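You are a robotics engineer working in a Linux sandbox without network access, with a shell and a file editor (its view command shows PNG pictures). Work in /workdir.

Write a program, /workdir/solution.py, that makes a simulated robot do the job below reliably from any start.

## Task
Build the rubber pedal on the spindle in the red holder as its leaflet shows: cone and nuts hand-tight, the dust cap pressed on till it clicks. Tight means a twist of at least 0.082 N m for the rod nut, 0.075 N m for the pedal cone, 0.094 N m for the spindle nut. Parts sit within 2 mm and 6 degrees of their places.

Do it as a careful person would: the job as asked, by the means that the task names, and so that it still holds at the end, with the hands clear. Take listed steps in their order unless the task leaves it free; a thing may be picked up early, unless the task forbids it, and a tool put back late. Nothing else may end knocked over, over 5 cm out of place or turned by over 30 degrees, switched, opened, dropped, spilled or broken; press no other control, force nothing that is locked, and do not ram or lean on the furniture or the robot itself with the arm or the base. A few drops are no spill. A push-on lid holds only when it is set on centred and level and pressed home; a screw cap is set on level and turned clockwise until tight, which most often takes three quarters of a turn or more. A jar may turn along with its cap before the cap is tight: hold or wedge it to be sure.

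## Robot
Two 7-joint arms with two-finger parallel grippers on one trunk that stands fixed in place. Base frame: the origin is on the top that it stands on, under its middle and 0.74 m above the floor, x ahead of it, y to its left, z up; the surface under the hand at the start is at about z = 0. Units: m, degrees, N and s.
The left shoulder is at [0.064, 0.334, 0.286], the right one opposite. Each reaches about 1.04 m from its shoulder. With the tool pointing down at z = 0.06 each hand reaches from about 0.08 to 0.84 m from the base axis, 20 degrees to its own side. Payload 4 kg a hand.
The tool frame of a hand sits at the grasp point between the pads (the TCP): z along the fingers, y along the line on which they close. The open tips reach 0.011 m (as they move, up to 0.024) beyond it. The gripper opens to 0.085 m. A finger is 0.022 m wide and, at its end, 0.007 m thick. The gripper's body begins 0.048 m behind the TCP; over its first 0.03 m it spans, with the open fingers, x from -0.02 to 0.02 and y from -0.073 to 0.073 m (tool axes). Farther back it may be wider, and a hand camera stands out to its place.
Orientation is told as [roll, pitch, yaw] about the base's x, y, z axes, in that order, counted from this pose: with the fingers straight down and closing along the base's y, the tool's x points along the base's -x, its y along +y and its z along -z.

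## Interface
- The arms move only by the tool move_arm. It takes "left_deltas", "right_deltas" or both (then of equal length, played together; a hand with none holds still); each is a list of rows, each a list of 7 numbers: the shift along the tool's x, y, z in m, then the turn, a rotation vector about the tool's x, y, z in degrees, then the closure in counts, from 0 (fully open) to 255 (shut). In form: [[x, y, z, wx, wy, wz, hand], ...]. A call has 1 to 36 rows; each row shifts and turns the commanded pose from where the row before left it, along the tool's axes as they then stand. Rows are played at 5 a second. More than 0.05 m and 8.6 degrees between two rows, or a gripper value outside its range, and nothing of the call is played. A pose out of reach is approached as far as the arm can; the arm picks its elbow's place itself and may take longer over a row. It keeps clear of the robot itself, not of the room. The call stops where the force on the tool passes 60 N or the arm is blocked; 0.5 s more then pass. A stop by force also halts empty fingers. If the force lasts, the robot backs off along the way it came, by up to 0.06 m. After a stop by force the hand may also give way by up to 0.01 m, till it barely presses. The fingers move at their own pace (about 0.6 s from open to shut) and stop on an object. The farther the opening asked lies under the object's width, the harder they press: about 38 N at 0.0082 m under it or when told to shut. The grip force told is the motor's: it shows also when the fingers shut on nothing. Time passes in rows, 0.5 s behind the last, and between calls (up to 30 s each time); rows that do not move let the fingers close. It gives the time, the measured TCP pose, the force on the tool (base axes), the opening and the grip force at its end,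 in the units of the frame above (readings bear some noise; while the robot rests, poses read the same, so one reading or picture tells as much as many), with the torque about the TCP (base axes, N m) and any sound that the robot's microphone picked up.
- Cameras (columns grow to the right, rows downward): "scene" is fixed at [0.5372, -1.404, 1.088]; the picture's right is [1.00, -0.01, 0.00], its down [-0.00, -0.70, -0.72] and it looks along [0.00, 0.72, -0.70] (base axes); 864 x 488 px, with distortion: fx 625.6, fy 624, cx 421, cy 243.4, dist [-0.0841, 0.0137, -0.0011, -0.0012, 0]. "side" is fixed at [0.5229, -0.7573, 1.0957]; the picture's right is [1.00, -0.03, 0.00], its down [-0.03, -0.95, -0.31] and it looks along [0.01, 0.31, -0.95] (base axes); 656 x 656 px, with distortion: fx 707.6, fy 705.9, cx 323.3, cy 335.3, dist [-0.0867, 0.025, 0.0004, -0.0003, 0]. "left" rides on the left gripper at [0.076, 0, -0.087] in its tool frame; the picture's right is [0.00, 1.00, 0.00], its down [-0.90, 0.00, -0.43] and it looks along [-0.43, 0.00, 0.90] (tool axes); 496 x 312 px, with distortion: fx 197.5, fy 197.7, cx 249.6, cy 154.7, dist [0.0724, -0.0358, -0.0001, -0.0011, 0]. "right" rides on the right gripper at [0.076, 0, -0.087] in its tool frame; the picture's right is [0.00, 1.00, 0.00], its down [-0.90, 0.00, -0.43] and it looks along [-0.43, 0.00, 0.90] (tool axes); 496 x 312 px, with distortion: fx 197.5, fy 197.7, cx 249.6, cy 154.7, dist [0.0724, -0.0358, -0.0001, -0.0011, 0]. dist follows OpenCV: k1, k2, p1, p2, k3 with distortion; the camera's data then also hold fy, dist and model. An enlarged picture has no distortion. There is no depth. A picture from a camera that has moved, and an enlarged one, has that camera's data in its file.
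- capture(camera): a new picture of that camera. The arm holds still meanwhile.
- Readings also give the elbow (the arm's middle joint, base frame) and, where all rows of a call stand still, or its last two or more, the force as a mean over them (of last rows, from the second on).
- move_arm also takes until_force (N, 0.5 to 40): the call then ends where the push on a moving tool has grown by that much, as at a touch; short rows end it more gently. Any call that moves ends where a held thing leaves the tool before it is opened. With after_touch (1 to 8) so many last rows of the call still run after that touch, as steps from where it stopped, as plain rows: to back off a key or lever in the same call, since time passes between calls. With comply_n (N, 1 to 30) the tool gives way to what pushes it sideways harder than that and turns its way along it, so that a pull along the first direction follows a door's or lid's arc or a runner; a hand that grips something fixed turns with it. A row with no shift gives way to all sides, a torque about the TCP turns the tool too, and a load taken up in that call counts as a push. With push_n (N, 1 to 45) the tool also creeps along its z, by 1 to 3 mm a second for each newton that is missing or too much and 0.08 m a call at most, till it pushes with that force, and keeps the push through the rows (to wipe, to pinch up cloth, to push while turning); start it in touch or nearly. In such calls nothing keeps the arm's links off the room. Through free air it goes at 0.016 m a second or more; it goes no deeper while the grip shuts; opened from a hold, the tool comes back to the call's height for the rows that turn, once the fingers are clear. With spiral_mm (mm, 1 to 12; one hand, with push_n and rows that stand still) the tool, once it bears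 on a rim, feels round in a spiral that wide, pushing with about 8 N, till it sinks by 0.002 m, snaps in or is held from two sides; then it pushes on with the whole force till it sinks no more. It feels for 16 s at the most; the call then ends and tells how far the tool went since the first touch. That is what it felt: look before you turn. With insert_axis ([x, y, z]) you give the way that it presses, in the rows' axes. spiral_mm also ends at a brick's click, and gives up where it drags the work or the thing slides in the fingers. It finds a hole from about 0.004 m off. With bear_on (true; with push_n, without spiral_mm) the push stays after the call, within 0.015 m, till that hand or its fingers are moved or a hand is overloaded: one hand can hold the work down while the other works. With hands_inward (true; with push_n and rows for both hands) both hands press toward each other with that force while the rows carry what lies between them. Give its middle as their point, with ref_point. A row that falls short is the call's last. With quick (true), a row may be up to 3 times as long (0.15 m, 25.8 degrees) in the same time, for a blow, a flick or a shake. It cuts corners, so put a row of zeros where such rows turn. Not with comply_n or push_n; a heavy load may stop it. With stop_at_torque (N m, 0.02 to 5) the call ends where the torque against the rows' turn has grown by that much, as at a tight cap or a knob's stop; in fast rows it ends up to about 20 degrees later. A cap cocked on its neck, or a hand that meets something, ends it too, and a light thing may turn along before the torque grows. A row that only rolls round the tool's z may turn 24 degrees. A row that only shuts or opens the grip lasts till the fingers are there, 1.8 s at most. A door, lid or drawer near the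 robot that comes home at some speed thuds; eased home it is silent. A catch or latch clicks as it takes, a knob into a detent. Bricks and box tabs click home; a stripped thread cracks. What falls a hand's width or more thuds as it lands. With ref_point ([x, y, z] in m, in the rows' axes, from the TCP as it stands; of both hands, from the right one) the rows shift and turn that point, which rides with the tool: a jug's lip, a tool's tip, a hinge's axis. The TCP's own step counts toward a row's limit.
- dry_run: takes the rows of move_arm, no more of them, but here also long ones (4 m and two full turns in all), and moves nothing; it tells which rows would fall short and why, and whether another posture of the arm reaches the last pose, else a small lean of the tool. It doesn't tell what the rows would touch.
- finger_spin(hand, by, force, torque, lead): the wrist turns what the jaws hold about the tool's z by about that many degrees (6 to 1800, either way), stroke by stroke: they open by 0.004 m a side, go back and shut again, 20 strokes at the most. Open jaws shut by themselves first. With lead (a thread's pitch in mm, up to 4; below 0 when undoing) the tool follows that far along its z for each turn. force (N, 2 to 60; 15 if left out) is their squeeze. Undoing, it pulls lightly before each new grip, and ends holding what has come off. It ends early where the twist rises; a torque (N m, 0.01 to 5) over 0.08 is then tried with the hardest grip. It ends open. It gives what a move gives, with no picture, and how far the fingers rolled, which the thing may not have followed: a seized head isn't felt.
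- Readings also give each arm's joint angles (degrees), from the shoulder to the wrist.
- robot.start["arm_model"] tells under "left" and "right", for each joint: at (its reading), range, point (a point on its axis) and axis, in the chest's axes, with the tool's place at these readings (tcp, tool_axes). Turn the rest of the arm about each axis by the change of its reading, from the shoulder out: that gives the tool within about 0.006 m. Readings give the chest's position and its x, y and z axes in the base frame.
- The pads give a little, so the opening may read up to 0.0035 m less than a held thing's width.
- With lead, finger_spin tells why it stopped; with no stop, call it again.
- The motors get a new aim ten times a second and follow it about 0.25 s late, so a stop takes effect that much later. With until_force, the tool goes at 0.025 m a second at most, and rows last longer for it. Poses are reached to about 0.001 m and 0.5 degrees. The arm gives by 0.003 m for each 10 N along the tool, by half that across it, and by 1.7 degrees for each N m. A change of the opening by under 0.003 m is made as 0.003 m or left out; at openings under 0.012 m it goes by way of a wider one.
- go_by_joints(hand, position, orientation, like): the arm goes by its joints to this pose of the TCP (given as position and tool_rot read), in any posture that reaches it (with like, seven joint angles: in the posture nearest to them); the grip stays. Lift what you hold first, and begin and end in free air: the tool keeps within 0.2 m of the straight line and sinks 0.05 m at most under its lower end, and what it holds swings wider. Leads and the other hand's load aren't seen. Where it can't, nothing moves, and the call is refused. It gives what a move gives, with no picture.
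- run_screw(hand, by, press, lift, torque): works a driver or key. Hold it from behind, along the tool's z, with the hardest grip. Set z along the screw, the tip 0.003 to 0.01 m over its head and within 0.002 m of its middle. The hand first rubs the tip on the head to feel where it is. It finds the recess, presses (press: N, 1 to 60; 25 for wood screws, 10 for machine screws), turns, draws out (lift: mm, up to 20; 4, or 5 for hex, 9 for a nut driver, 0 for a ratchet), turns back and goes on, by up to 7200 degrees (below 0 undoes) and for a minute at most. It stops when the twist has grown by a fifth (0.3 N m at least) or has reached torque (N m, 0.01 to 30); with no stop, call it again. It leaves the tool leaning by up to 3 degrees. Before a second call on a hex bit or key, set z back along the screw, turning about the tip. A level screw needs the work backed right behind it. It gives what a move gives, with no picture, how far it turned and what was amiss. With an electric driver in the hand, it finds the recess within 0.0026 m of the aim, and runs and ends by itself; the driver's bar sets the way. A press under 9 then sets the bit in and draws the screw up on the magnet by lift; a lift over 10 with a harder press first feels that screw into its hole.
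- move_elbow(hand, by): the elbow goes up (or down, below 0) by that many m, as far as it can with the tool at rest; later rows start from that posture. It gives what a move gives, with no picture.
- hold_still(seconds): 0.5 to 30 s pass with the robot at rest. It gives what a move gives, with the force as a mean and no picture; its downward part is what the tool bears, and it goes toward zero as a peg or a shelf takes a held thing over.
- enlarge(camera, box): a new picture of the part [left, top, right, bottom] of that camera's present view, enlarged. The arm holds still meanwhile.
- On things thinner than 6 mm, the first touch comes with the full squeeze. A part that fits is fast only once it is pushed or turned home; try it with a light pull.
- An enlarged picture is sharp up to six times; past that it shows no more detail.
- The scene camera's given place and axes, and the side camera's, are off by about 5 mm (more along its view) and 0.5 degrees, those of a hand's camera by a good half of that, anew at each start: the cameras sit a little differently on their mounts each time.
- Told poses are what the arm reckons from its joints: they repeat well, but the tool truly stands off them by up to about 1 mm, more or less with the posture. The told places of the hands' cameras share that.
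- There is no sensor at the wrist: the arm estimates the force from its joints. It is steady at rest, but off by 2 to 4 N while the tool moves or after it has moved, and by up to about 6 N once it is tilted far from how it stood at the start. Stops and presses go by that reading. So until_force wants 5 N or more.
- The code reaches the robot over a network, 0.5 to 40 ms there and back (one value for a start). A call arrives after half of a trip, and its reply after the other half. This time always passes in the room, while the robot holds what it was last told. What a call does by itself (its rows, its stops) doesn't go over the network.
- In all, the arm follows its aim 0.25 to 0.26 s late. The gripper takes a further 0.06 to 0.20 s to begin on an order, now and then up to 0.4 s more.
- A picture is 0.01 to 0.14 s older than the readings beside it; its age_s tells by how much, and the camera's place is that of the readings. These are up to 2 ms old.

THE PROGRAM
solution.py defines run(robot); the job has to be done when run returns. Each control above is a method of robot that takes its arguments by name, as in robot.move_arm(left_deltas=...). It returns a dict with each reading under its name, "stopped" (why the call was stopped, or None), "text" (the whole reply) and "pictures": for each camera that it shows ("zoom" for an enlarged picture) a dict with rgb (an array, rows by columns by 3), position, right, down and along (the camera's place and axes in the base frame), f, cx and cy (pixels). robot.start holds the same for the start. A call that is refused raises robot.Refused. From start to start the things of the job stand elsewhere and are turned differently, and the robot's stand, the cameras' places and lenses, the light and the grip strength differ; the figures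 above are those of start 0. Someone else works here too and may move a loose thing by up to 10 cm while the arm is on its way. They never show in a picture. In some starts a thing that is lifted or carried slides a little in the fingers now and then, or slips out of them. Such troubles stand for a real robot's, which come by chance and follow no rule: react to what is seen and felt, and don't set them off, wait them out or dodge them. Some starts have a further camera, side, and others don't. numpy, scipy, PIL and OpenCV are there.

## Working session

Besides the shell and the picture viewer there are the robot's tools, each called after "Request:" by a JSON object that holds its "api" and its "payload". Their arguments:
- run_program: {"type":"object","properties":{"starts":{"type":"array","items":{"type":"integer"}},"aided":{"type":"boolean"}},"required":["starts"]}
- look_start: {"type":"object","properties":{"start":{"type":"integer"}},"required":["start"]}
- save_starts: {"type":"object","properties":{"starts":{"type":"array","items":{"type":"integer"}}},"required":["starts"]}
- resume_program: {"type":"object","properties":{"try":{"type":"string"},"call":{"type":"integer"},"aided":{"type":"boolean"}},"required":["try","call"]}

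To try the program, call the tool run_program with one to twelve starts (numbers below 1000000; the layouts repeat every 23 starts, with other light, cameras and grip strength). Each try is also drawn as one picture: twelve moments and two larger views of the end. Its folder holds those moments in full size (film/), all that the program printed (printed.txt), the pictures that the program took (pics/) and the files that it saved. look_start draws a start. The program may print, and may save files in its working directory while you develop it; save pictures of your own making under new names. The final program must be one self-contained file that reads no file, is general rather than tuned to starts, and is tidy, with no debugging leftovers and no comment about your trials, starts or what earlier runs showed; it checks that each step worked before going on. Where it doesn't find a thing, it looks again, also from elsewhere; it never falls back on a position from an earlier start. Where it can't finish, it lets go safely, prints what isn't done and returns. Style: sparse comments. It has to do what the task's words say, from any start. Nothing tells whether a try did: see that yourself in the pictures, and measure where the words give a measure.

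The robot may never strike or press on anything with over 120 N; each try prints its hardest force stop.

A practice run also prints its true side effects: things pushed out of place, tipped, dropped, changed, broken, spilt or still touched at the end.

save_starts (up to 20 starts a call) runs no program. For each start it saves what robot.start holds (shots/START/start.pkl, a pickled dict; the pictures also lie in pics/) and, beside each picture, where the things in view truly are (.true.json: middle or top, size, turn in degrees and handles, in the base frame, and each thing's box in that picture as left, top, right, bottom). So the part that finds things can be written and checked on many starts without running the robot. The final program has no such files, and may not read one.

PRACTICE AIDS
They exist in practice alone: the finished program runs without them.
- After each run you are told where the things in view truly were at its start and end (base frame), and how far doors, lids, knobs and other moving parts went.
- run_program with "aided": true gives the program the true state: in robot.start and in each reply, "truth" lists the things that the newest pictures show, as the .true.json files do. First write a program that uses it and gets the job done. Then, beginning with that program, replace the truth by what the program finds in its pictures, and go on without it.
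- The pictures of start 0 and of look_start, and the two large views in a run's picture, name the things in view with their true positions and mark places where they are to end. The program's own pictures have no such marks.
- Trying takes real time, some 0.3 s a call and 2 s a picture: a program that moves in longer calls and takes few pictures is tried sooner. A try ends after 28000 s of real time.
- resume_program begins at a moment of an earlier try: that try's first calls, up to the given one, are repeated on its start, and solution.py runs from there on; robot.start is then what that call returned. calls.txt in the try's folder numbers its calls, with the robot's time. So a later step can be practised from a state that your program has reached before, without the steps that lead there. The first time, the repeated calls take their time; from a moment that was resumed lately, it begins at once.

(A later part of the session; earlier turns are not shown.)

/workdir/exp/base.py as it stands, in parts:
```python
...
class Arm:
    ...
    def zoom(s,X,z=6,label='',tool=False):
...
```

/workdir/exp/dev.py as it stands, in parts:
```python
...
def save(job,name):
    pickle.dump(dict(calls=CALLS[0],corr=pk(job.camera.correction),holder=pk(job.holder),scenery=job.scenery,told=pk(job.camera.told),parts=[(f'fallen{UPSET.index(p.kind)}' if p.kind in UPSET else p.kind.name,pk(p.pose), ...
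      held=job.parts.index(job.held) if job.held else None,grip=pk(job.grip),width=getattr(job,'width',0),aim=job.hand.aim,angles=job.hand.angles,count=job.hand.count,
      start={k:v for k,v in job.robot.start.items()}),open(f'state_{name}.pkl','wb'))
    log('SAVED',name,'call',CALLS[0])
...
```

Request:
{"api": "run_program", "payload": {"starts": [78,79,80,81,82,83,84,85,86,87], "aided": false}}

```text
start 78: the program ran to its end; ended at 1645 s after 741 calls; force stops 0; side effects: none; picture: runs/042_start78/film.png
truly, at the start (base frame, m): dust seal middle [0.336, -0.25, 0.021], turned -46.0 degrees; pedal ball race middle [0.365, -0.28, 0.021], turned -46.0 degrees; inner plate middle [0.554, -0.339, 0.043], turned -36.0 degrees; pedal barrel middle [0.509, -0.172, 0.033], turned -10.0 degrees; tread block middle [0.501, -0.1, 0.033], turned 154.0 degrees; tread block middle [0.497, -0.258, 0.033], turned 119.0 degrees; pedal reflector middle [0.754, -0.372, 0.031], turned -68.0 degrees; pedal reflector middle [0.773, -0.419, 0.031], turned -68.0 degrees; outer plate middle [0.889, -0.46, 0.014], turned -45.0 degrees; race cup middle [0.64, -0.446, 0.005], turned 68.0 degrees; pedal ball race middle [0.394, -0.31, 0.021], turned -46.0 degrees; brass washer middle [0.423, -0.34, 0.02], turned -46.0 degrees; rod nut middle [0.579, -0.105, 0.004], turned -173.0 degrees; rod nut middle [0.968, -0.435, 0.004], turned 128.0 degrees; pedal cone middle [0.702, -0.481, 0.007], turned -130.0 degrees; spindle nut middle [0.766, -0.653, 0.004], turned 26.0 degrees
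truly, at the end (base frame, m): dust seal middle [0.657, -0.319, 0.032], turned 164.0 degrees; pedal ball race middle [0.657, -0.318, 0.036], turned 15.0 degrees; inner plate middle [0.658, -0.318, 0.077], turned -45.0 degrees; pedal barrel middle [0.658, -0.318, 0.074], turned -41.0 degrees; tread block middle [0.637, -0.297, 0.074], turned 134.0 degrees; tread block middle [0.679, -0.339, 0.074], turned -46.0 degrees; pedal reflector middle [0.684, -0.343, 0.081], turned -46.0 degrees; pedal reflector middle [0.632, -0.292, 0.081], turned -46.0 degrees; outer plate middle [0.658, -0.317, 0.108], turned -45.0 degrees; race cup middle [0.658, -0.318, 0.112], turned 69.0 degrees; pedal ball race middle [0.658, -0.318, 0.114], turned -40.0 degrees; brass washer middle [0.658, -0.318, 0.129], turned -49.0 degrees; rod nut middle [0.678, -0.338, 0.114], turned 90.0 degrees; rod nut middle [0.637, -0.297, 0.114], turned 27.0 degrees; pedal cone middle [0.658, -0.318, 0.121], turned -115.0 degrees; spindle nut middle [0.658, -0.318, 0.133], turned -64.0 degrees
The pedal is built.

start 79: the program ran to its end; ended at 2575 s after 1367 calls; force stops 0; side effects: none; picture: runs/042_start79/film.png
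truly, at the start (base frame, m): dust seal middle [0.449, -0.184, 0.021], turned -61.0 degrees; pedal ball race middle [0.47, -0.221, 0.021], turned -61.0 degrees; inner plate middle [0.632, -0.426, 0.043], turned -59.0 degrees; pedal barrel middle [0.508, -0.087, 0.033], turned -157.0 degrees; tread block middle [0.705, -0.219, 0.033], turned -10.0 degrees; tread block middle [0.545, -0.192, 0.033], turned 44.0 degrees; pedal reflector middle [0.739, -0.295, 0.031], turned -48.0 degrees; pedal reflector middle [0.773, -0.332, 0.031], turned -48.0 degrees; outer plate middle [0.904, -0.505, 0.014], turned -26.0 degrees; race cup middle [0.743, -0.552, 0.005], turned -88.0 degrees; pedal ball race middle [0.49, -0.257, 0.021], turned -61.0 degrees; brass washer middle [0.511, -0.294, 0.02], turned -61.0 degrees; rod nut middle [0.746, -0.381, 0.004], turned 159.0 degrees; rod nut middle [0.48, -0.425, 0.004], turned 105.0 degrees; pedal cone middle [0.957, -0.478, 0.007], turned 123.0 degrees; spindle nut middle [0.44, -0.299, 0.004], turned 91.0 degrees
truly, at the end (base frame, m): dust seal middle [0.658, -0.318, 0.032], turned 154.0 degrees; pedal ball race middle [0.658, -0.318, 0.036], turned -65.0 degrees; inner plate middle [0.657, -0.318, 0.077], turned 134.0 degrees; pedal barrel middle [0.658, -0.318, 0.074], turned 167.0 degrees; tread block middle [0.637, -0.297, 0.074], turned 133.0 degrees; tread block middle [0.678, -0.34, 0.074], turned -47.0 degrees; pedal reflector middle [0.683, -0.344, 0.081], turned -47.0 degrees; pedal reflector middle [0.632, -0.291, 0.081], turned -48.0 degrees; outer plate middle [0.657, -0.318, 0.109], turned -46.0 degrees; race cup middle [0.657, -0.318, 0.112], turned -107.0 degrees; pedal ball race middle [0.657, -0.318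, 0.114], turned -107.0 degrees; brass washer middle [0.658, -0.318, 0.129], turned -66.0 degrees; rod nut middle [0.637, -0.298, 0.114], turned 84.0 degrees; rod nut middle [0.677, -0.339, 0.114], turned 26.0 degrees; pedal cone middle [0.658, -0.318, 0.121], turned -94.0 degrees; spindle nut middle [0.658, -0.318, 0.133], turned -1.0 degrees
The pedal is built.

start 80: the program ran to its end; ended at 1652 s after 738 calls; force stops 0; side effects: none; picture: runs/042_start80/film.png
truly, at the start (base frame, m): dust seal middle [0.398, -0.333, 0.021], turned -45.0 degrees; pedal ball race middle [0.428, -0.362, 0.021], turned -45.0 degrees; inner plate middle [0.621, -0.192, 0.043], turned -115.0 degrees; pedal barrel middle [0.742, -0.408, 0.033], turned 104.0 degrees; tread block middle [0.688, -0.237, 0.033], turned 4.0 degrees; tread block middle [0.687, -0.442, 0.033], turned -14.0 degrees; pedal reflector middle [0.82, -0.327, 0.031], turned -77.0 degrees; pedal reflector middle [0.831, -0.376, 0.031], turned -77.0 degrees; outer plate middle [0.794, -0.545, 0.014], turned -22.0 degrees; race cup middle [0.76, -0.466, 0.005], turned 176.0 degrees; pedal ball race middle [0.457, -0.392, 0.021], turned -45.0 degrees; brass washer middle [0.487, -0.422, 0.02], turned -45.0 degrees; rod nut middle [0.747, -0.26, 0.004], turned -78.0 degrees; rod nut middle [0.647, -0.496, 0.004], turned 164.0 degrees; pedal cone middle [0.445, -0.263, 0.007], turned 122.0 degrees; spindle nut middle [0.538, -0.213, 0.004], turned -164.0 degrees
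truly, at the end (base frame, m): dust seal middle [0.658, -0.318, 0.032], turned -6.0 degrees; pedal ball race middle [0.658, -0.318, 0.036], turned 53.0 degrees; inner plate middle [0.658, -0.319, 0.077], turned -46.0 degrees; pedal barrel middle [0.658, -0.319, 0.074], turned 101.0 degrees; tread block middle [0.678, -0.339, 0.074], turned -46.0 degrees; tread block middle [0.637, -0.297, 0.074], turned 136.0 degrees; pedal reflector middle [0.683, -0.345, 0.081], turned -46.0 degrees; pedal reflector middle [0.632, -0.292, 0.081], turned -44.0 degrees; outer plate middle [0.658, -0.318, 0.109], turned -46.0 degrees; race cup middle [0.657, -0.319, 0.112], turned 174.0 degrees; pedal ball race middle [0.658, -0.318, 0.114], turned -31.0 degrees; brass washer middle [0.657, -0.318, 0.129], turned -32.0 degrees; rod nut middle [0.637, -0.298, 0.114], turned -136.0 degrees; rod nut middle [0.678, -0.34, 0.114], turned 96.0 degrees; pedal cone middle [0.658, -0.318, 0.121], turned 107.0 degrees; spindle nut middle [0.658, -0.318, 0.133], turned 167.0 degrees
The pedal is built.

start 81: the program ran to its end; ended at 1696 s after 766 calls; force stops 0; side effects: none; picture: runs/042_start81/film.png
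truly, at the start (base frame, m): dust seal middle [0.435, -0.324, 0.021], turned -45.0 degrees; pedal ball race middle [0.465, -0.353, 0.021], turned -45.0 degrees; inner plate middle [0.547, -0.155, 0.043], turned -81.0 degrees; pedal barrel middle [0.395, -0.241, 0.033], turned -61.0 degrees; tread block middle [0.469, -0.208, 0.033], turned 76.0 degrees; tread block middle [0.687, -0.172, 0.033], turned 151.0 degrees; pedal reflector middle [0.812, -0.326, 0.031], turned -39.0 degrees; pedal reflector middle [0.851, -0.358, 0.031], turned -39.0 degrees; outer plate middle [0.72, -0.456, 0.014], turned -53.0 degrees; race cup middle [0.613, -0.423, 0.005], turned -171.0 degrees; pedal ball race middle [0.495, -0.383, 0.021], turned -45.0 degrees; brass washer middle [0.525, -0.412, 0.02], turned -45.0 degrees; rod nut middle [0.729, -0.542, 0.004], turned 15.0 degrees; rod nut middle [0.774, -0.396, 0.004], turned -12.0 degrees; pedal cone middle [0.59, -0.26, 0.007], turned -171.0 degrees; spindle nut middle [0.598, -0.466, 0.004], turned 48.0 degrees
truly, at the end (base frame, m): dust seal middle [0.658, -0.318, 0.032], turned -19.0 degrees; pedal ball race middle [0.658, -0.318, 0.036], turned 8.0 degrees; inner plate middle [0.657, -0.318, 0.077], turned -46.0 degrees; pedal barrel middle [0.658, -0.318, 0.074], turned -78.0 degrees; tread block middle [0.677, -0.339, 0.074], turned -45.0 degrees; tread block middle [0.636, -0.297, 0.074], turned 134.0 degrees; pedal reflector middle [0.682, -0.344, 0.081], turned -45.0 degrees; pedal reflector middle [0.631, -0.292, 0.081], turned -46.0 degrees; outer plate middle [0.657, -0.318, 0.109], turned -46.0 degrees; race cup middle [0.657, -0.318, 0.112], turned -172.0 degrees; pedal ball race middle [0.657, -0.318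, 0.114], turned -45.0 degrees; brass washer middle [0.658, -0.318, 0.128], turned -36.0 degrees; rod nut middle [0.677, -0.339, 0.114], turned -37.0 degrees; rod nut middle [0.637, -0.298, 0.114], turned -101.0 degrees; pedal cone middle [0.658, -0.318, 0.121], turned -172.0 degrees; spindle nut middle [0.658, -0.318, 0.133], turned -9.0 degrees
The pedal is built.

start 82: the program ran to its end; ended at 1701 s after 767 calls; force stops 0; side effects: none; picture: runs/042_start82/film.png
truly, at the start (base frame, m): dust seal middle [0.321, -0.236, 0.021], turned -37.0 degrees; pedal ball race middle [0.354, -0.261, 0.021], turned -37.0 degrees; inner plate middle [0.472, -0.112, 0.043], turned 135.0 degrees; pedal barrel middle [0.494, -0.265, 0.033], turned -16.0 degrees; tread block middle [0.553, -0.522, 0.033], turned -7.0 degrees; tread block middle [0.579, -0.362, 0.033], turned -127.0 degrees; pedal reflector middle [0.734, -0.387, 0.031], turned -66.0 degrees; pedal reflector middle [0.755, -0.433, 0.031], turned -66.0 degrees; outer plate middle [0.828, -0.492, 0.014], turned -34.0 degrees; race cup middle [0.883, -0.443, 0.005], turned 50.0 degrees; pedal ball race middle [0.388, -0.287, 0.021], turned -37.0 degrees; brass washer middle [0.421, -0.313, 0.02], turned -37.0 degrees; rod nut middle [0.524, -0.317, 0.004], turned -35.0 degrees; rod nut middle [0.615, -0.576, 0.004], turned -166.0 degrees; pedal cone middle [0.808, -0.368, 0.007], turned 45.0 degrees; spindle nut middle [0.566, -0.479, 0.004], turned -133.0 degrees
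truly, at the end (base frame, m): dust seal middle [0.658, -0.318, 0.032], turned 148.0 degrees; pedal ball race middle [0.658, -0.318, 0.036], turned -164.0 degrees; inner plate middle [0.657, -0.318, 0.077], turned 134.0 degrees; pedal barrel middle [0.658, -0.318, 0.074], turned -36.0 degrees; tread block middle [0.637, -0.296, 0.074], turned 135.0 degrees; tread block middle [0.678, -0.339, 0.074], turned -46.0 degrees; pedal reflector middle [0.684, -0.344, 0.081], turned -46.0 degrees; pedal reflector middle [0.632, -0.292, 0.081], turned -45.0 degrees; outer plate middle [0.657, -0.318, 0.108], turned -46.0 degrees; race cup middle [0.657, -0.318, 0.112], turned 0.0 degrees; pedal ball race middle [0.657, -0.318, 0.114], turned -97.0 degrees; brass washer middle [0.658, -0.318, 0.129], turned -33.0 degrees; rod nut middle [0.677, -0.339, 0.114], turned -154.0 degrees; rod nut middle [0.637, -0.297, 0.114], turned 156.0 degrees; pedal cone middle [0.658, -0.318, 0.121], turned 45.0 degrees; spindle nut middle [0.658, -0.318, 0.133], turned -137.0 degrees
The pedal is built.

start 83: the program ran to its end; ended at 1654 s after 1346 calls; force stops 0; side effects: none; picture: runs/042_start83/film.png
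truly, at the start (base frame, m): dust seal middle [0.343, -0.261, 0.021], turned -45.0 degrees; pedal ball race middle [0.373, -0.291, 0.021], turned -45.0 degrees; inner plate middle [0.548, -0.273, 0.043], turned -48.0 degrees; pedal barrel middle [0.475, -0.112, 0.033], turned 134.0 degrees; tread block middle [0.505, -0.305, 0.033], turned -67.0 degrees; tread block middle [0.452, -0.23, 0.033], turned 93.0 degrees; pedal reflector middle [0.785, -0.322, 0.031], turned -39.0 degrees; pedal reflector middle [0.824, -0.353, 0.031], turned -39.0 degrees; outer plate middle [0.936, -0.426, 0.014], turned -13.0 degrees; race cup middle [0.666, -0.611, 0.005], turned -132.0 degrees; pedal ball race middle [0.403, -0.32, 0.021], turned -45.0 degrees; brass washer middle [0.433, -0.35, 0.02], turned -45.0 degrees; rod nut middle [0.656, -0.438, 0.004], turned 72.0 degrees; rod nut middle [0.638, -0.538, 0.004], turned -77.0 degrees; pedal cone middle [0.699, -0.251, 0.007], turned 61.0 degrees; spindle nut middle [0.876, -0.57, 0.004], turned 130.0 degrees
truly, at the end (base frame, m): dust seal middle [0.658, -0.319, 0.032], turned 164.0 degrees; pedal ball race middle [0.658, -0.318, 0.036], turned -163.0 degrees; inner plate middle [0.657, -0.318, 0.077], turned -44.0 degrees; pedal barrel middle [0.658, -0.318, 0.074], turned 105.0 degrees; tread block middle [0.636, -0.297, 0.074], turned 136.0 degrees; tread block middle [0.678, -0.338, 0.074], turned -48.0 degrees; pedal reflector middle [0.684, -0.344, 0.081], turned -48.0 degrees; pedal reflector middle [0.647, -0.308, 0.067], turned -47.0 degrees; outer plate middle [0.936, -0.426, 0.014], turned -13.0 degrees; race cup middle [0.666, -0.611, 0.005], turned -132.0 degrees; pedal ball race middle [0.403, -0.32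, 0.021], turned -45.0 degrees; brass washer middle [0.433, -0.35, 0.02], turned -45.0 degrees; rod nut middle [0.656, -0.438, 0.004], turned 72.0 degrees; rod nut middle [0.638, -0.538, 0.004], turned -77.0 degrees; pedal cone middle [0.699, -0.251, 0.007], turned 61.0 degrees; spindle nut middle [0.876, -0.57, 0.004], turned 130.0 degrees
Stopped: the reflector was not found again. Not done: reflector, outer plate, rod nut, rod nut, race cup, ball race, cone, brass washer, spindle nut, dust cap

start 84: the program ran to its end; ended at 1639 s after 753 calls; force stops 0; side effects: none; picture: runs/042_start84/film.png
truly, at the start (base frame, m): dust seal middle [0.484, -0.222, 0.021], turned -50.0 degrees; pedal ball race middle [0.511, -0.254, 0.021], turned -50.0 degrees; inner plate middle [0.595, -0.186, 0.043], turned -91.0 degrees; pedal barrel middle [0.623, -0.044, 0.033], turned -169.0 degrees; tread block middle [0.689, -0.079, 0.033], turned -59.0 degrees; tread block middle [0.749, -0.438, 0.033], turned 155.0 degrees; pedal reflector middle [0.787, -0.491, 0.031], turned -19.0 degrees; pedal reflector middle [0.834, -0.507, 0.031], turned -19.0 degrees; outer plate middle [0.862, -0.423, 0.014], turned -47.0 degrees; race cup middle [0.588, -0.415, 0.005], turned -167.0 degrees; pedal ball race middle [0.538, -0.286, 0.021], turned -50.0 degrees; brass washer middle [0.565, -0.318, 0.02], turned -50.0 degrees; rod nut middle [0.62, -0.448, 0.004], turned -80.0 degrees; rod nut middle [0.717, -0.516, 0.004], turned 126.0 degrees; pedal cone middle [0.744, -0.565, 0.007], turned -155.0 degrees; spindle nut middle [0.547, -0.47, 0.004], turned 154.0 degrees
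truly, at the end (base frame, m): dust seal middle [0.693, -0.354, 0.032], turned -49.0 degrees; pedal ball race middle [0.693, -0.354, 0.036], turned -4.0 degrees; inner plate middle [0.693, -0.353, 0.077], turned -46.0 degrees; pedal barrel middle [0.693, -0.354, 0.074], turned 144.0 degrees; tread block middle [0.714, -0.375, 0.074], turned -45.0 degrees; tread block middle [0.673, -0.332, 0.074], turned 133.0 degrees; pedal reflector middle [0.719, -0.38, 0.081], turned -45.0 degrees; pedal reflector middle [0.668, -0.326, 0.081], turned -47.0 degrees; outer plate middle [0.694, -0.353, 0.109], turned -46.0 degrees; race cup middle [0.693, -0.353, 0.112], turned -167.0 degrees; pedal ball race middle [0.693, -0.353, 0.114], turned -58.0 degrees; brass washer middle [0.693, -0.353, 0.129], turned -69.0 degrees; rod nut middle [0.713, -0.374, 0.114], turned -164.0 degrees; rod nut middle [0.673, -0.332, 0.114], turned 105.0 degrees; pedal cone middle [0.693, -0.354, 0.121], turned -140.0 degrees; spindle nut middle [0.693, -0.354, 0.133], turned 104.0 degrees
The pedal is built.

start 85: the program ran to its end; ended at 1747 s after 823 calls; force stops 0; side effects: none; picture: runs/042_start85/film.png
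truly, at the start (base frame, m): dust seal middle [0.324, -0.244, 0.021], turned -40.0 degrees; pedal ball race middle [0.356, -0.271, 0.021], turned -40.0 degrees; inner plate middle [0.564, -0.238, 0.043], turned 174.0 degrees; pedal barrel middle [0.673, -0.199, 0.033], turned 39.0 degrees; tread block middle [0.448, -0.194, 0.033], turned 83.0 degrees; tread block middle [0.608, -0.415, 0.033], turned 141.0 degrees; pedal reflector middle [0.776, -0.303, 0.031], turned -42.0 degrees; pedal reflector middle [0.814, -0.336, 0.031], turned -42.0 degrees; outer plate middle [0.811, -0.482, 0.014], turned -65.0 degrees; race cup middle [0.678, -0.536, 0.005], turned 144.0 degrees; pedal ball race middle [0.388, -0.298, 0.021], turned -40.0 degrees; brass washer middle [0.421, -0.325, 0.02], turned -40.0 degrees; rod nut middle [0.522, -0.453, 0.004], turned -20.0 degrees; rod nut middle [0.7, -0.588, 0.004], turned 2.0 degrees; pedal cone middle [0.741, -0.425, 0.007], turned -46.0 degrees; spindle nut middle [0.475, -0.424, 0.004], turned 37.0 degrees
truly, at the end (base frame, m): dust seal middle [0.658, -0.318, 0.032], turned 134.0 degrees; pedal ball race middle [0.658, -0.319, 0.036], turned -125.0 degrees; inner plate middle [0.658, -0.318, 0.077], turned 136.0 degrees; pedal barrel middle [0.658, -0.318, 0.074], turned 27.0 degrees; tread block middle [0.679, -0.339, 0.074], turned -43.0 degrees; tread block middle [0.637, -0.298, 0.074], turned 135.0 degrees; pedal reflector middle [0.685, -0.344, 0.081], turned -42.0 degrees; pedal reflector middle [0.631, -0.294, 0.081], turned -45.0 degrees; outer plate middle [0.658, -0.318, 0.108], turned -44.0 degrees; race cup middle [0.658, -0.318, 0.112], turned 158.0 degrees; pedal ball race middle [0.658, -0.318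, 0.114], turned -45.0 degrees; brass washer middle [0.657, -0.318, 0.128], turned -49.0 degrees; rod nut middle [0.679, -0.338, 0.114], turned -96.0 degrees; rod nut middle [0.637, -0.298, 0.114], turned -46.0 degrees; pedal cone middle [0.658, -0.318, 0.121], turned -30.0 degrees; spindle nut middle [0.658, -0.318, 0.133], turned -69.0 degrees
The pedal is built.

start 86: the program ran to its end; ended at 1723 s after 789 calls; force stops 0; side effects: none; picture: runs/042_start86/film.png
truly, at the start (base frame, m): dust seal middle [0.371, -0.277, 0.021], turned -47.0 degrees; pedal ball race middle [0.4, -0.308, 0.021], turned -47.0 degrees; inner plate middle [0.545, -0.416, 0.043], turned -174.0 degrees; pedal barrel middle [0.568, -0.148, 0.033], turned 96.0 degrees; tread block middle [0.501, -0.22, 0.033], turned -151.0 degrees; tread block middle [0.47, -0.159, 0.033], turned 104.0 degrees; pedal reflector middle [0.778, -0.35, 0.031], turned -36.0 degrees; pedal reflector middle [0.819, -0.38, 0.031], turned -36.0 degrees; outer plate middle [0.805, -0.475, 0.014], turned -31.0 degrees; race cup middle [0.699, -0.451, 0.005], turned 125.0 degrees; pedal ball race middle [0.428, -0.339, 0.021], turned -47.0 degrees; brass washer middle [0.457, -0.37, 0.02], turned -47.0 degrees; rod nut middle [0.832, -0.58, 0.004], turned 62.0 degrees; rod nut middle [0.617, -0.547, 0.004], turned -119.0 degrees; pedal cone middle [0.941, -0.426, 0.007], turned -99.0 degrees; spindle nut middle [0.69, -0.62, 0.004], turned -165.0 degrees
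truly, at the end (base frame, m): dust seal middle [0.658, -0.318, 0.032], turned 3.0 degrees; pedal ball race middle [0.657, -0.319, 0.036], turned 62.0 degrees; inner plate middle [0.658, -0.318, 0.077], turned -46.0 degrees; pedal barrel middle [0.658, -0.318, 0.074], turned 66.0 degrees; tread block middle [0.638, -0.297, 0.074], turned 135.0 degrees; tread block middle [0.678, -0.34, 0.074], turned -47.0 degrees; pedal reflector middle [0.684, -0.345, 0.081], turned -47.0 degrees; pedal reflector middle [0.632, -0.292, 0.081], turned -45.0 degrees; outer plate middle [0.658, -0.319, 0.108], turned -47.0 degrees; race cup middle [0.658, -0.318, 0.112], turned 88.0 degrees; pedal ball race middle [0.658, -0.318, 0.114], turned -82.0 degrees; brass washer middle [0.658, -0.318, 0.129], turned -52.0 degrees; rod nut middle [0.638, -0.297, 0.114], turned 31.0 degrees; rod nut middle [0.678, -0.339, 0.114], turned -139.0 degrees; pedal cone middle [0.658, -0.318, 0.121], turned -115.0 degrees; spindle nut middle [0.658, -0.318, 0.133], turned 147.0 degrees
The pedal is built.

start 87: the program ran to its end; ended at 1876 s after 905 calls; force stops 0; side effects: none; picture: runs/042_start87/film.png
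truly, at the start (base frame, m): dust seal middle [0.327, -0.237, 0.021], turned -51.0 degrees; pedal ball race middle [0.353, -0.27, 0.021], turned -51.0 degrees; inner plate middle [0.627, -0.17, 0.043], turned 49.0 degrees; pedal barrel middle [0.418, -0.112, 0.033], turned -41.0 degrees; tread block middle [0.528, -0.383, 0.033], turned -157.0 degrees; tread block middle [0.473, -0.414, 0.033], turned 172.0 degrees; pedal reflector middle [0.742, -0.41, 0.031], turned -17.0 degrees; pedal reflector middle [0.79, -0.425, 0.031], turned -17.0 degrees; outer plate middle [0.868, -0.474, 0.014], turned -39.0 degrees; race cup middle [0.766, -0.259, 0.005], turned -27.0 degrees; pedal ball race middle [0.379, -0.303, 0.021], turned -51.0 degrees; brass washer middle [0.406, -0.336, 0.02], turned -51.0 degrees; rod nut middle [0.8, -0.682, 0.004], turned -138.0 degrees; rod nut middle [0.55, -0.246, 0.004], turned -143.0 degrees; pedal cone middle [0.704, -0.193, 0.007], turned 82.0 degrees; spindle nut middle [0.656, -0.455, 0.004], turned 156.0 degrees
truly, at the end (base frame, m): dust seal middle [0.658, -0.319, 0.032], turned -25.0 degrees; pedal ball race middle [0.658, -0.319, 0.036], turned 4.0 degrees; inner plate middle [0.657, -0.318, 0.077], turned 134.0 degrees; pedal barrel middle [0.658, -0.318, 0.074], turned -74.0 degrees; tread block middle [0.637, -0.297, 0.074], turned 134.0 degrees; tread block middle [0.678, -0.339, 0.074], turned -47.0 degrees; pedal reflector middle [0.683, -0.344, 0.081], turned -47.0 degrees; pedal reflector middle [0.632, -0.292, 0.081], turned -46.0 degrees; outer plate middle [0.657, -0.317, 0.108], turned -46.0 degrees; race cup middle [0.658, -0.318, 0.112], turned -27.0 degrees; pedal ball race middle [0.658, -0.318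, 0.114], turned -68.0 degrees; brass washer middle [0.658, -0.318, 0.129], turned -51.0 degrees; rod nut middle [0.637, -0.297, 0.114], turned -161.0 degrees; rod nut middle [0.677, -0.339, 0.114], turned -159.0 degrees; pedal cone middle [0.658, -0.318, 0.121], turned 81.0 degrees; spindle nut middle [0.658, -0.318, 0.133], turned 63.0 degrees
The pedal is built.
```

```bash
cd /workdir; head -3 runs/042_start79/calls.txt | cut -c1-250; for s in 78 79 80 81 82 83 84 85 86 87; do echo "== $s"; grep -niE "left the tool|thud|snap|click|crack|blocked|refus|shut on nothing" runs/042_start$s/calls.txt | cut -c1-220 | head -12; done; ls runs/042_start79 runs/042_start79/film; ls runs/042_start79/pics | wc -l
```

```text
1 2.5 s move_arm
2 7.9 s move_arm
3 7.9 s enlarge
== 78
== 79
== 80
== 81
== 82
== 83
== 84
== 85
== 86
== 87
runs/042_start79:
calls.txt
film
film.png
pics
printed.txt
solution.py

runs/042_start79/film:
00_0s.png
01_51s.png
02_118s.png
03_203s.png
04_308s.png
05_570s.png
06_830s.png
07_1208s.png
08_1446s.png
09_1853s.png
10_2191s.png
11_2575s.png
1288
```

View /workdir/runs/042_start83/film.png

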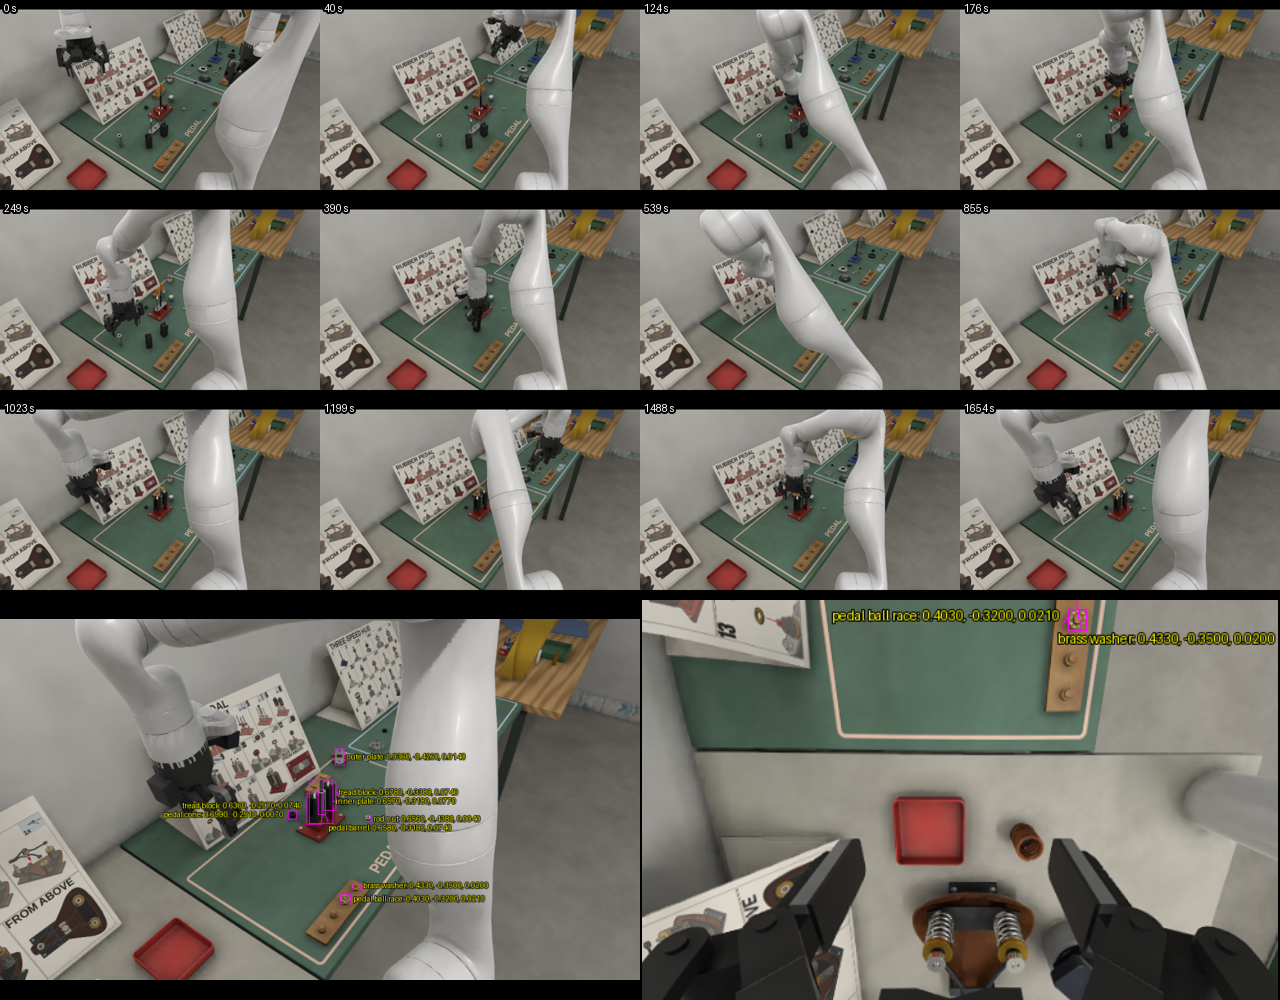

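View /workdir/runs/042_start79/film.png

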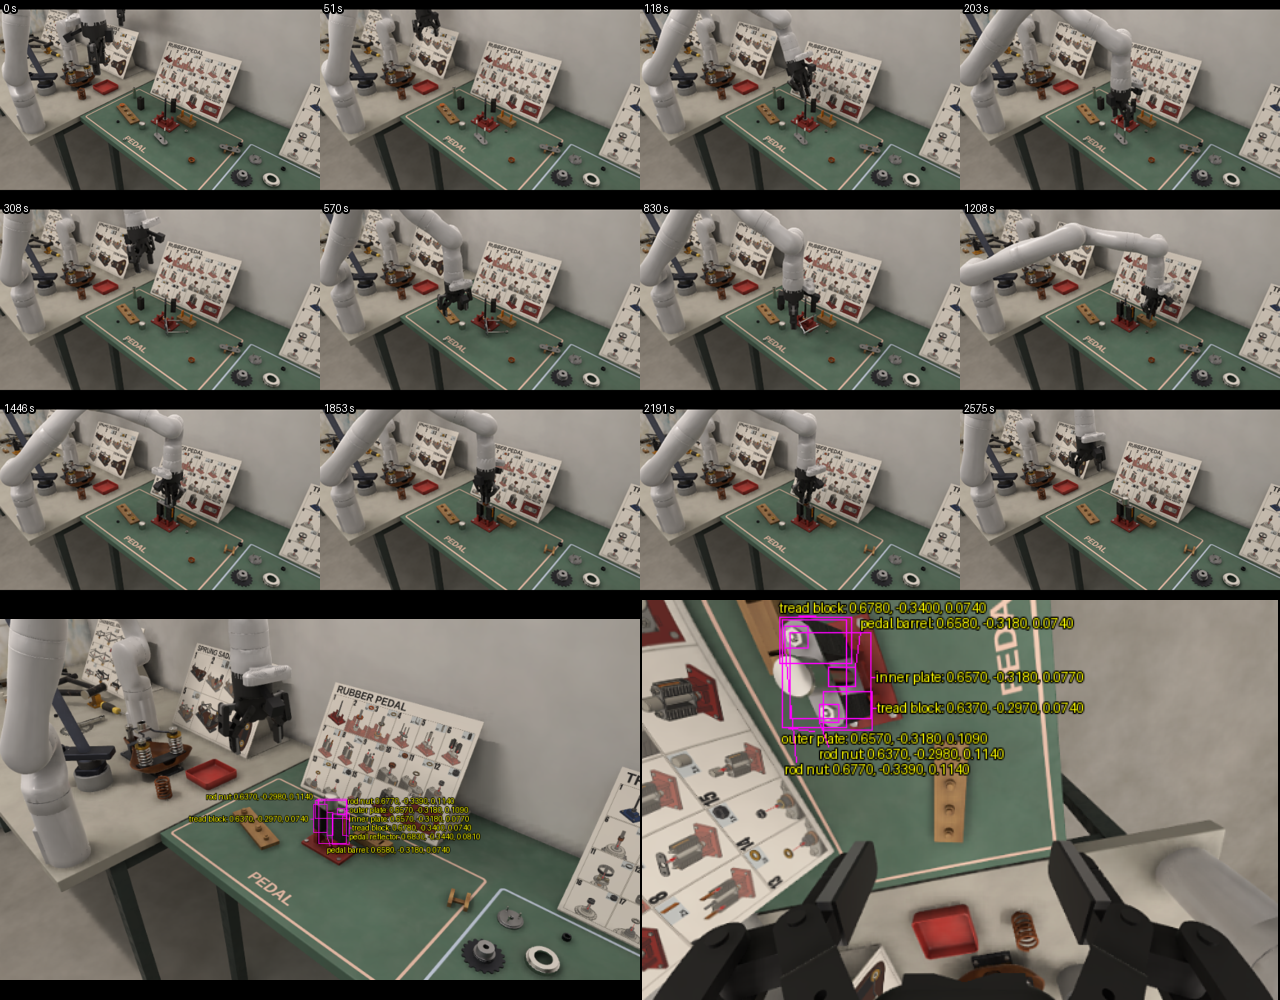

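```bash
cd /workdir && ls runs/042_start83/pics | grep png | sed -n '1,6p'; python3 - <<'E'
import glob,re
from PIL import Image, ImageDraw
W=330
def sheet(items,out,cols=5):
    rows=(len(items)+cols-1)//cols
    im=Image.new('RGB',(cols*W,rows*W))
    for i,(f,t) in enumerate(items):
        a=Image.open(f).convert('RGB'); a.thumbnail((W,W)); im.paste(a,(i%cols*W,i//cols*W)); ImageDraw.Draw(im).text((i%cols*W+4,i//cols*W+4),t,fill='yellow')
    im.save(out)
def pics(s): return sorted(glob.glob(f'runs/042_start{s}/pics/*.png'),key=lambda f:int(re.findall(r'(\d+)_',f.split('/')[-1])[0]))
sheet([(pics(s)[-1],str(s)) for s in (78,79,80,81,82,84,85,86,87)],'tmp/ends42.png')
for s in range(78,88):
    c=[l.split() for l in open(f'runs/042_start{s}/calls.txt')]
    runs=[];n=0
    for l in c:
        if l[3]=='enlarge': n+=1
        else:
            if n>=5: runs.append((l[0],l[1],n))
            n=0
    print(s,len(pics(s)),'spins',sum(l[3]=='finger_spin' for l in c),'sweeps',runs[:9])
E
```

```text
000_left.png
000_right.png
000_scene.png
000_side.png
004_zoom.png
005_zoom.png
78 229 spins 12 sweeps [('38', '35.4', 6), ('45', '38.5', 6), ('52', '40.5', 6), ('59', '43.6', 6), ('66', '45.8', 6), ('73', '48.1', 6), ('80', '80.7', 6)]
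79 644 spins 12 sweeps [('39', '37.8', 6), ('46', '40.8', 6), ('53', '42.8', 6), ('60', '46.0', 6), ('67', '48.4', 6), ('74', '50.8', 6), ('81', '83.5', 6), ('164', '221.1', 6), ('171', '222.5', 6)]
80 229 spins 12 sweeps [('37', '33.8', 6), ('44', '36.9', 6), ('51', '38.7', 6), ('58', '41.8', 6), ('65', '44.1', 6), ('72', '46.4', 6), ('79', '79.2', 6)]
81 229 spins 13 sweeps [('39', '38.3', 6), ('46', '41.3', 6), ('53', '44.0', 6), ('60', '47.9', 6), ('67', '50.2', 6), ('74', '52.6', 6), ('81', '85.5', 6)]
82 233 spins 13 sweeps [('40', '38.6', 6), ('47', '41.6', 6), ('54', '43.6', 6), ('61', '46.6', 6), ('68', '48.8', 6), ('75', '51.0', 6), ('82', '83.3', 6)]
83 869 spins 0 sweeps [('38', '35.0', 6), ('45', '37.9', 6), ('52', '39.9', 6), ('59', '42.9', 6), ('66', '45.1', 6), ('73', '47.4', 6), ('80', '80.0', 6), ('256', '370.6', 6), ('263', '371.8', 6)]
84 229 spins 12 sweeps [('38', '34.9', 6), ('45', '37.8', 6), ('52', '39.9', 6), ('59', '43.0', 6), ('66', '45.1', 6), ('73', '47.4', 6), ('80', '80.1', 6)]
85 276 spins 13 sweeps [('38', '36.1', 6), ('45', '39.0', 6), ('52', '41.7', 6), ('59', '45.5', 6), ('66', '48.4', 6), ('73', '50.6', 6), ('80', '83.8', 6), ('227', '333.7', 6), ('234', '335.0', 6)]
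86 254 spins 12 sweeps [('38', '36.3', 6), ('45', '39.3', 6), ('52', '41.4', 6), ('59', '44.6', 6), ('66', '47.0', 6), ('73', '49.4', 6), ('80', '82.1', 6), ('384', '567.8', 6), ('391', '569.2', 6)]
87 306 spins 13 sweeps [('39', '36.9', 6), ('46', '39.9', 6), ('53', '41.9', 6), ('60', '45.1', 6), ('67', '47.4', 6), ('74', '49.7', 6), ('81', '84.0', 6), ('356', '534.6', 6), ('363', '536.1', 6)]
```

View /workdir/tmp/ends42.png

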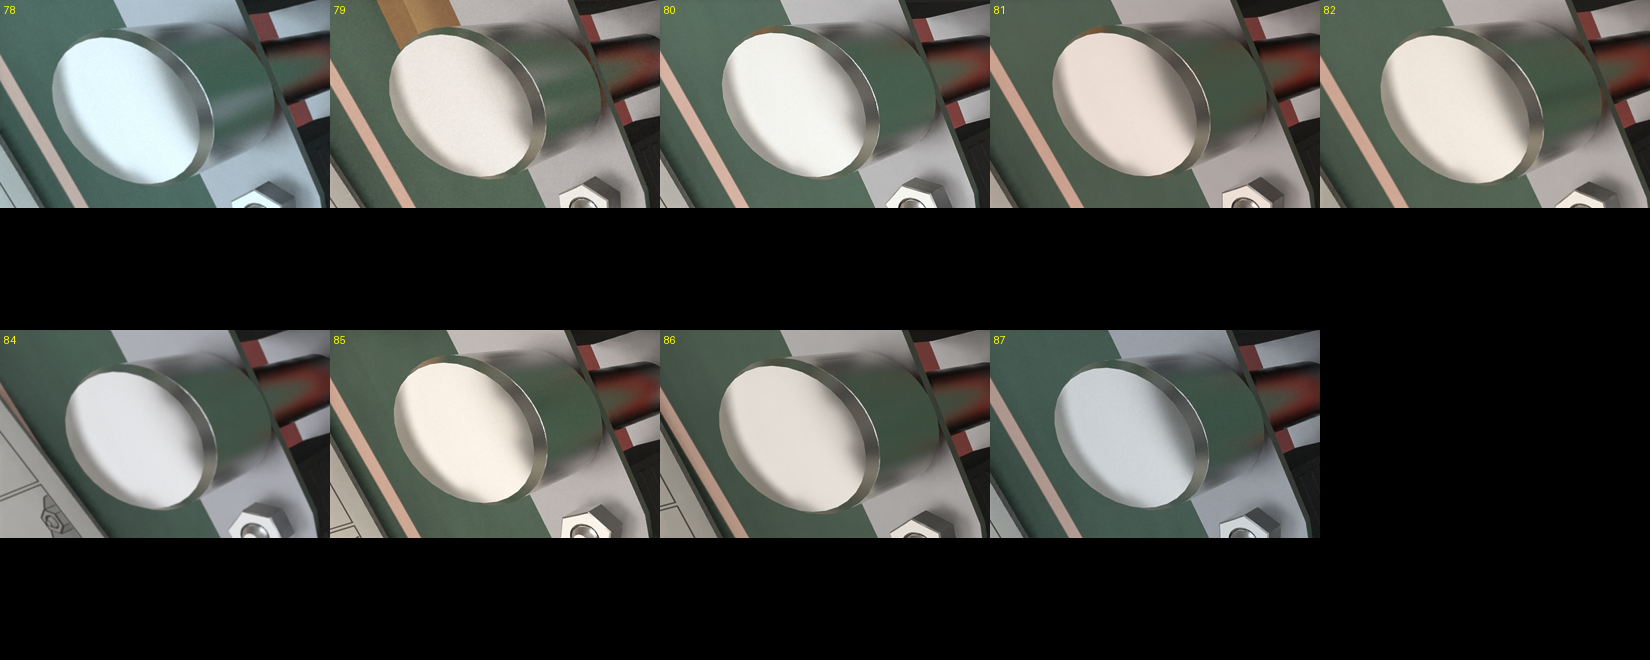

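```bash
cd /workdir && python3 - <<'E'
import glob,re,json
from PIL import Image, ImageDraw
W,H=236,150
def pics(s): return sorted(glob.glob(f'runs/042_start{s}/pics/*zoom.png'),key=lambda f:int(re.findall(r'(\d+)_',f.split('/')[-1])[0]))
rows=[]
for s in (79,83,85,86,87):
    c=[l.split() for l in open(f'runs/042_start{s}/calls.txt')]
    en=[(int(l[0]),float(l[1])) for l in c if l[3]=='enlarge']; P=pics(s)
    starts=[i for i in range(len(en)-5) if en[i+5][0]-en[i][0]==5 and en[i][1]>100]
    ep=[i for k,i in enumerate(starts) if k==0 or i-starts[k-1]>22]
    print(s,len(en),len(P),[en[i] for i in ep])
    for i in ep[:2 if s==83 else 1]:
        after=next((j+6 for k,j in enumerate(starts) if j>=i and (k+1==len(starts) or starts[k+1]-j>6)),i+6)
        rows.append([(P[j],f'{s} {en[j][1]}s') for j in [*range(i-5,i),after,after+1] if j<len(P)])
im=Image.new('RGB',(7*W,len(rows)*H))
for r,row in enumerate(rows):
    for k,(f,t) in enumerate(row):
        a=Image.open(f).convert('RGB'); a.thumbnail((W,H)); im.paste(a,(k*W,r*H)); ImageDraw.Draw(im).text((k*W+3,r*H+3),t,fill='yellow')
im.save('tmp/loss42.png')
E
cmp solution.py runs/042_start78/solution.py && echo "solution.py is the one that ran"
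```

```text
79 640 640 [(158, 219.7), (1080, 1939.3)]
83 865 865 [(250, 369.4), (431, 582.1)]
85 272 272 [(221, 331.7), (760, 1665.5)]
86 250 250 [(378, 566.5)]
87 302 302 [(350, 533.3), (779, 1553.1)]
solution.py is the one that ran
```

View /workdir/tmp/loss42.png

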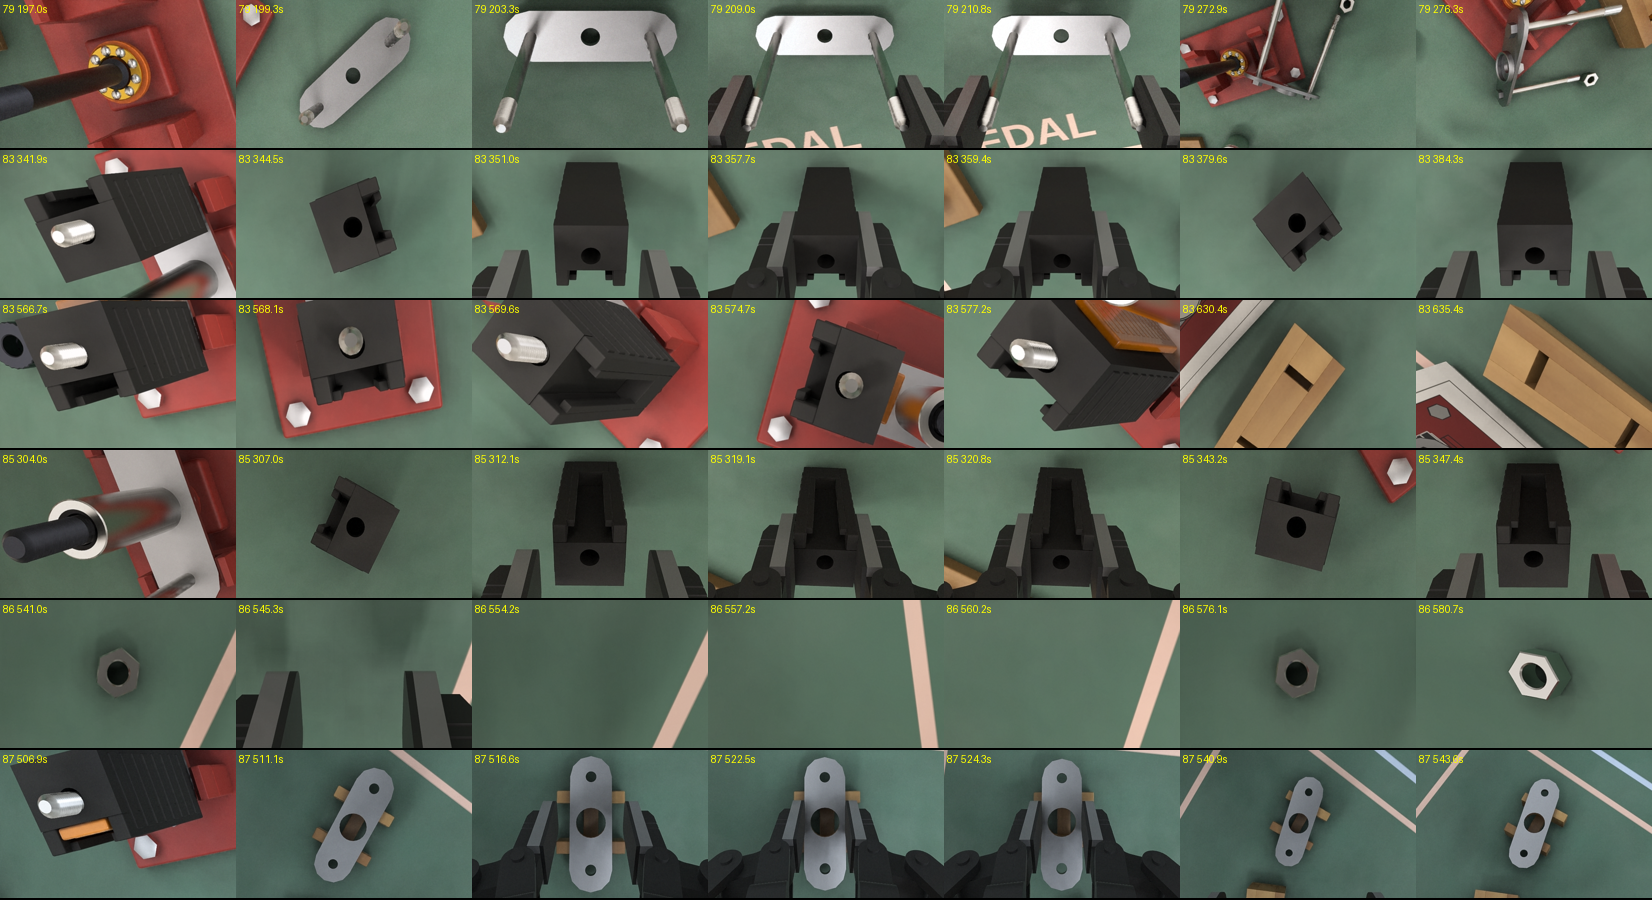

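```bash
cd /workdir && python3 - <<'E'
import glob,re,json
from PIL import Image, ImageDraw
W,H=206,132
def pics(s): return sorted(glob.glob(f'runs/042_start{s}/pics/*zoom.png'),key=lambda f:int(re.findall(r'(\d+)_',f.split('/')[-1])[0]))
rows=[]
for s,call in ((79,1080),(85,760),(87,779),(83,0)):
    c=[l.split() for l in open(f'runs/042_start{s}/calls.txt')]
    en=[(int(l[0]),float(l[1])) for l in c if l[3]=='enlarge']; P=pics(s)
    if call:
        i=[e[0] for e in en].index(call); j=i
        while en[j+1][0]-en[j][0]==1 or en[j+6][0]-en[j+1][0]==5: j+=1
        idx=[*range(i-6,i),j+1,j+2]
    else:
        i=[e[1] for e in en].index(566.7); idx=range(i-8,i)
    rows.append([(P[j],f'{s} {en[j][1]}s') for j in idx])
im=Image.new('RGB',(8*W,len(rows)*H))
for r,row in enumerate(rows):
    for k,(f,t) in enumerate(row):
        a=Image.open(f).convert('RGB'); a.thumbnail((W,H)); im.paste(a,(k*W,r*H)); ImageDraw.Draw(im).text((k*W+3,r*H+3),t,fill='yellow')
im.save('tmp/loss42b.png')
E
awk '$2>535 && $2<568' runs/042_start83/calls.txt | tr '\n' ';'
```

```text
394 535.9 s move_arm;395 535.9 s enlarge;396 537.3 s move_arm;397 537.3 s enlarge;398 538.8 s move_arm;399 540.3 s move_arm;400 541.8 s move_arm;401 541.8 s enlarge;402 543.5 s move_arm;403 544.7 s move_arm;404 546.4 s move_arm;405 546.4 s enlarge;406 548.0 s move_arm;407 549.9 s move_arm;408 551.6 s move_arm;409 555.7 s move_arm;410 556.5 s move_arm;411 558.2 s move_arm;412 560.3 s move_arm;413 561.6 s move_arm;414 564.2 s move_arm;415 564.2 s enlarge;416 566.7 s move_arm;417 566.7 s enlarge;
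```

View /workdir/tmp/loss42b.png

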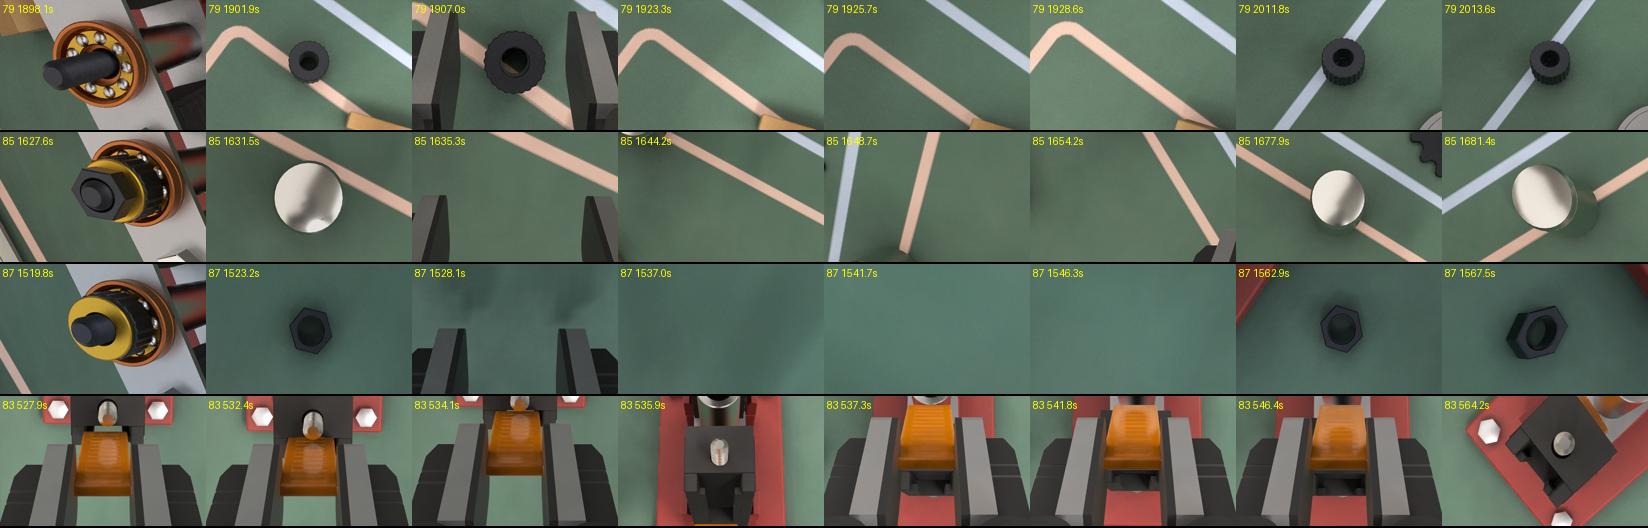

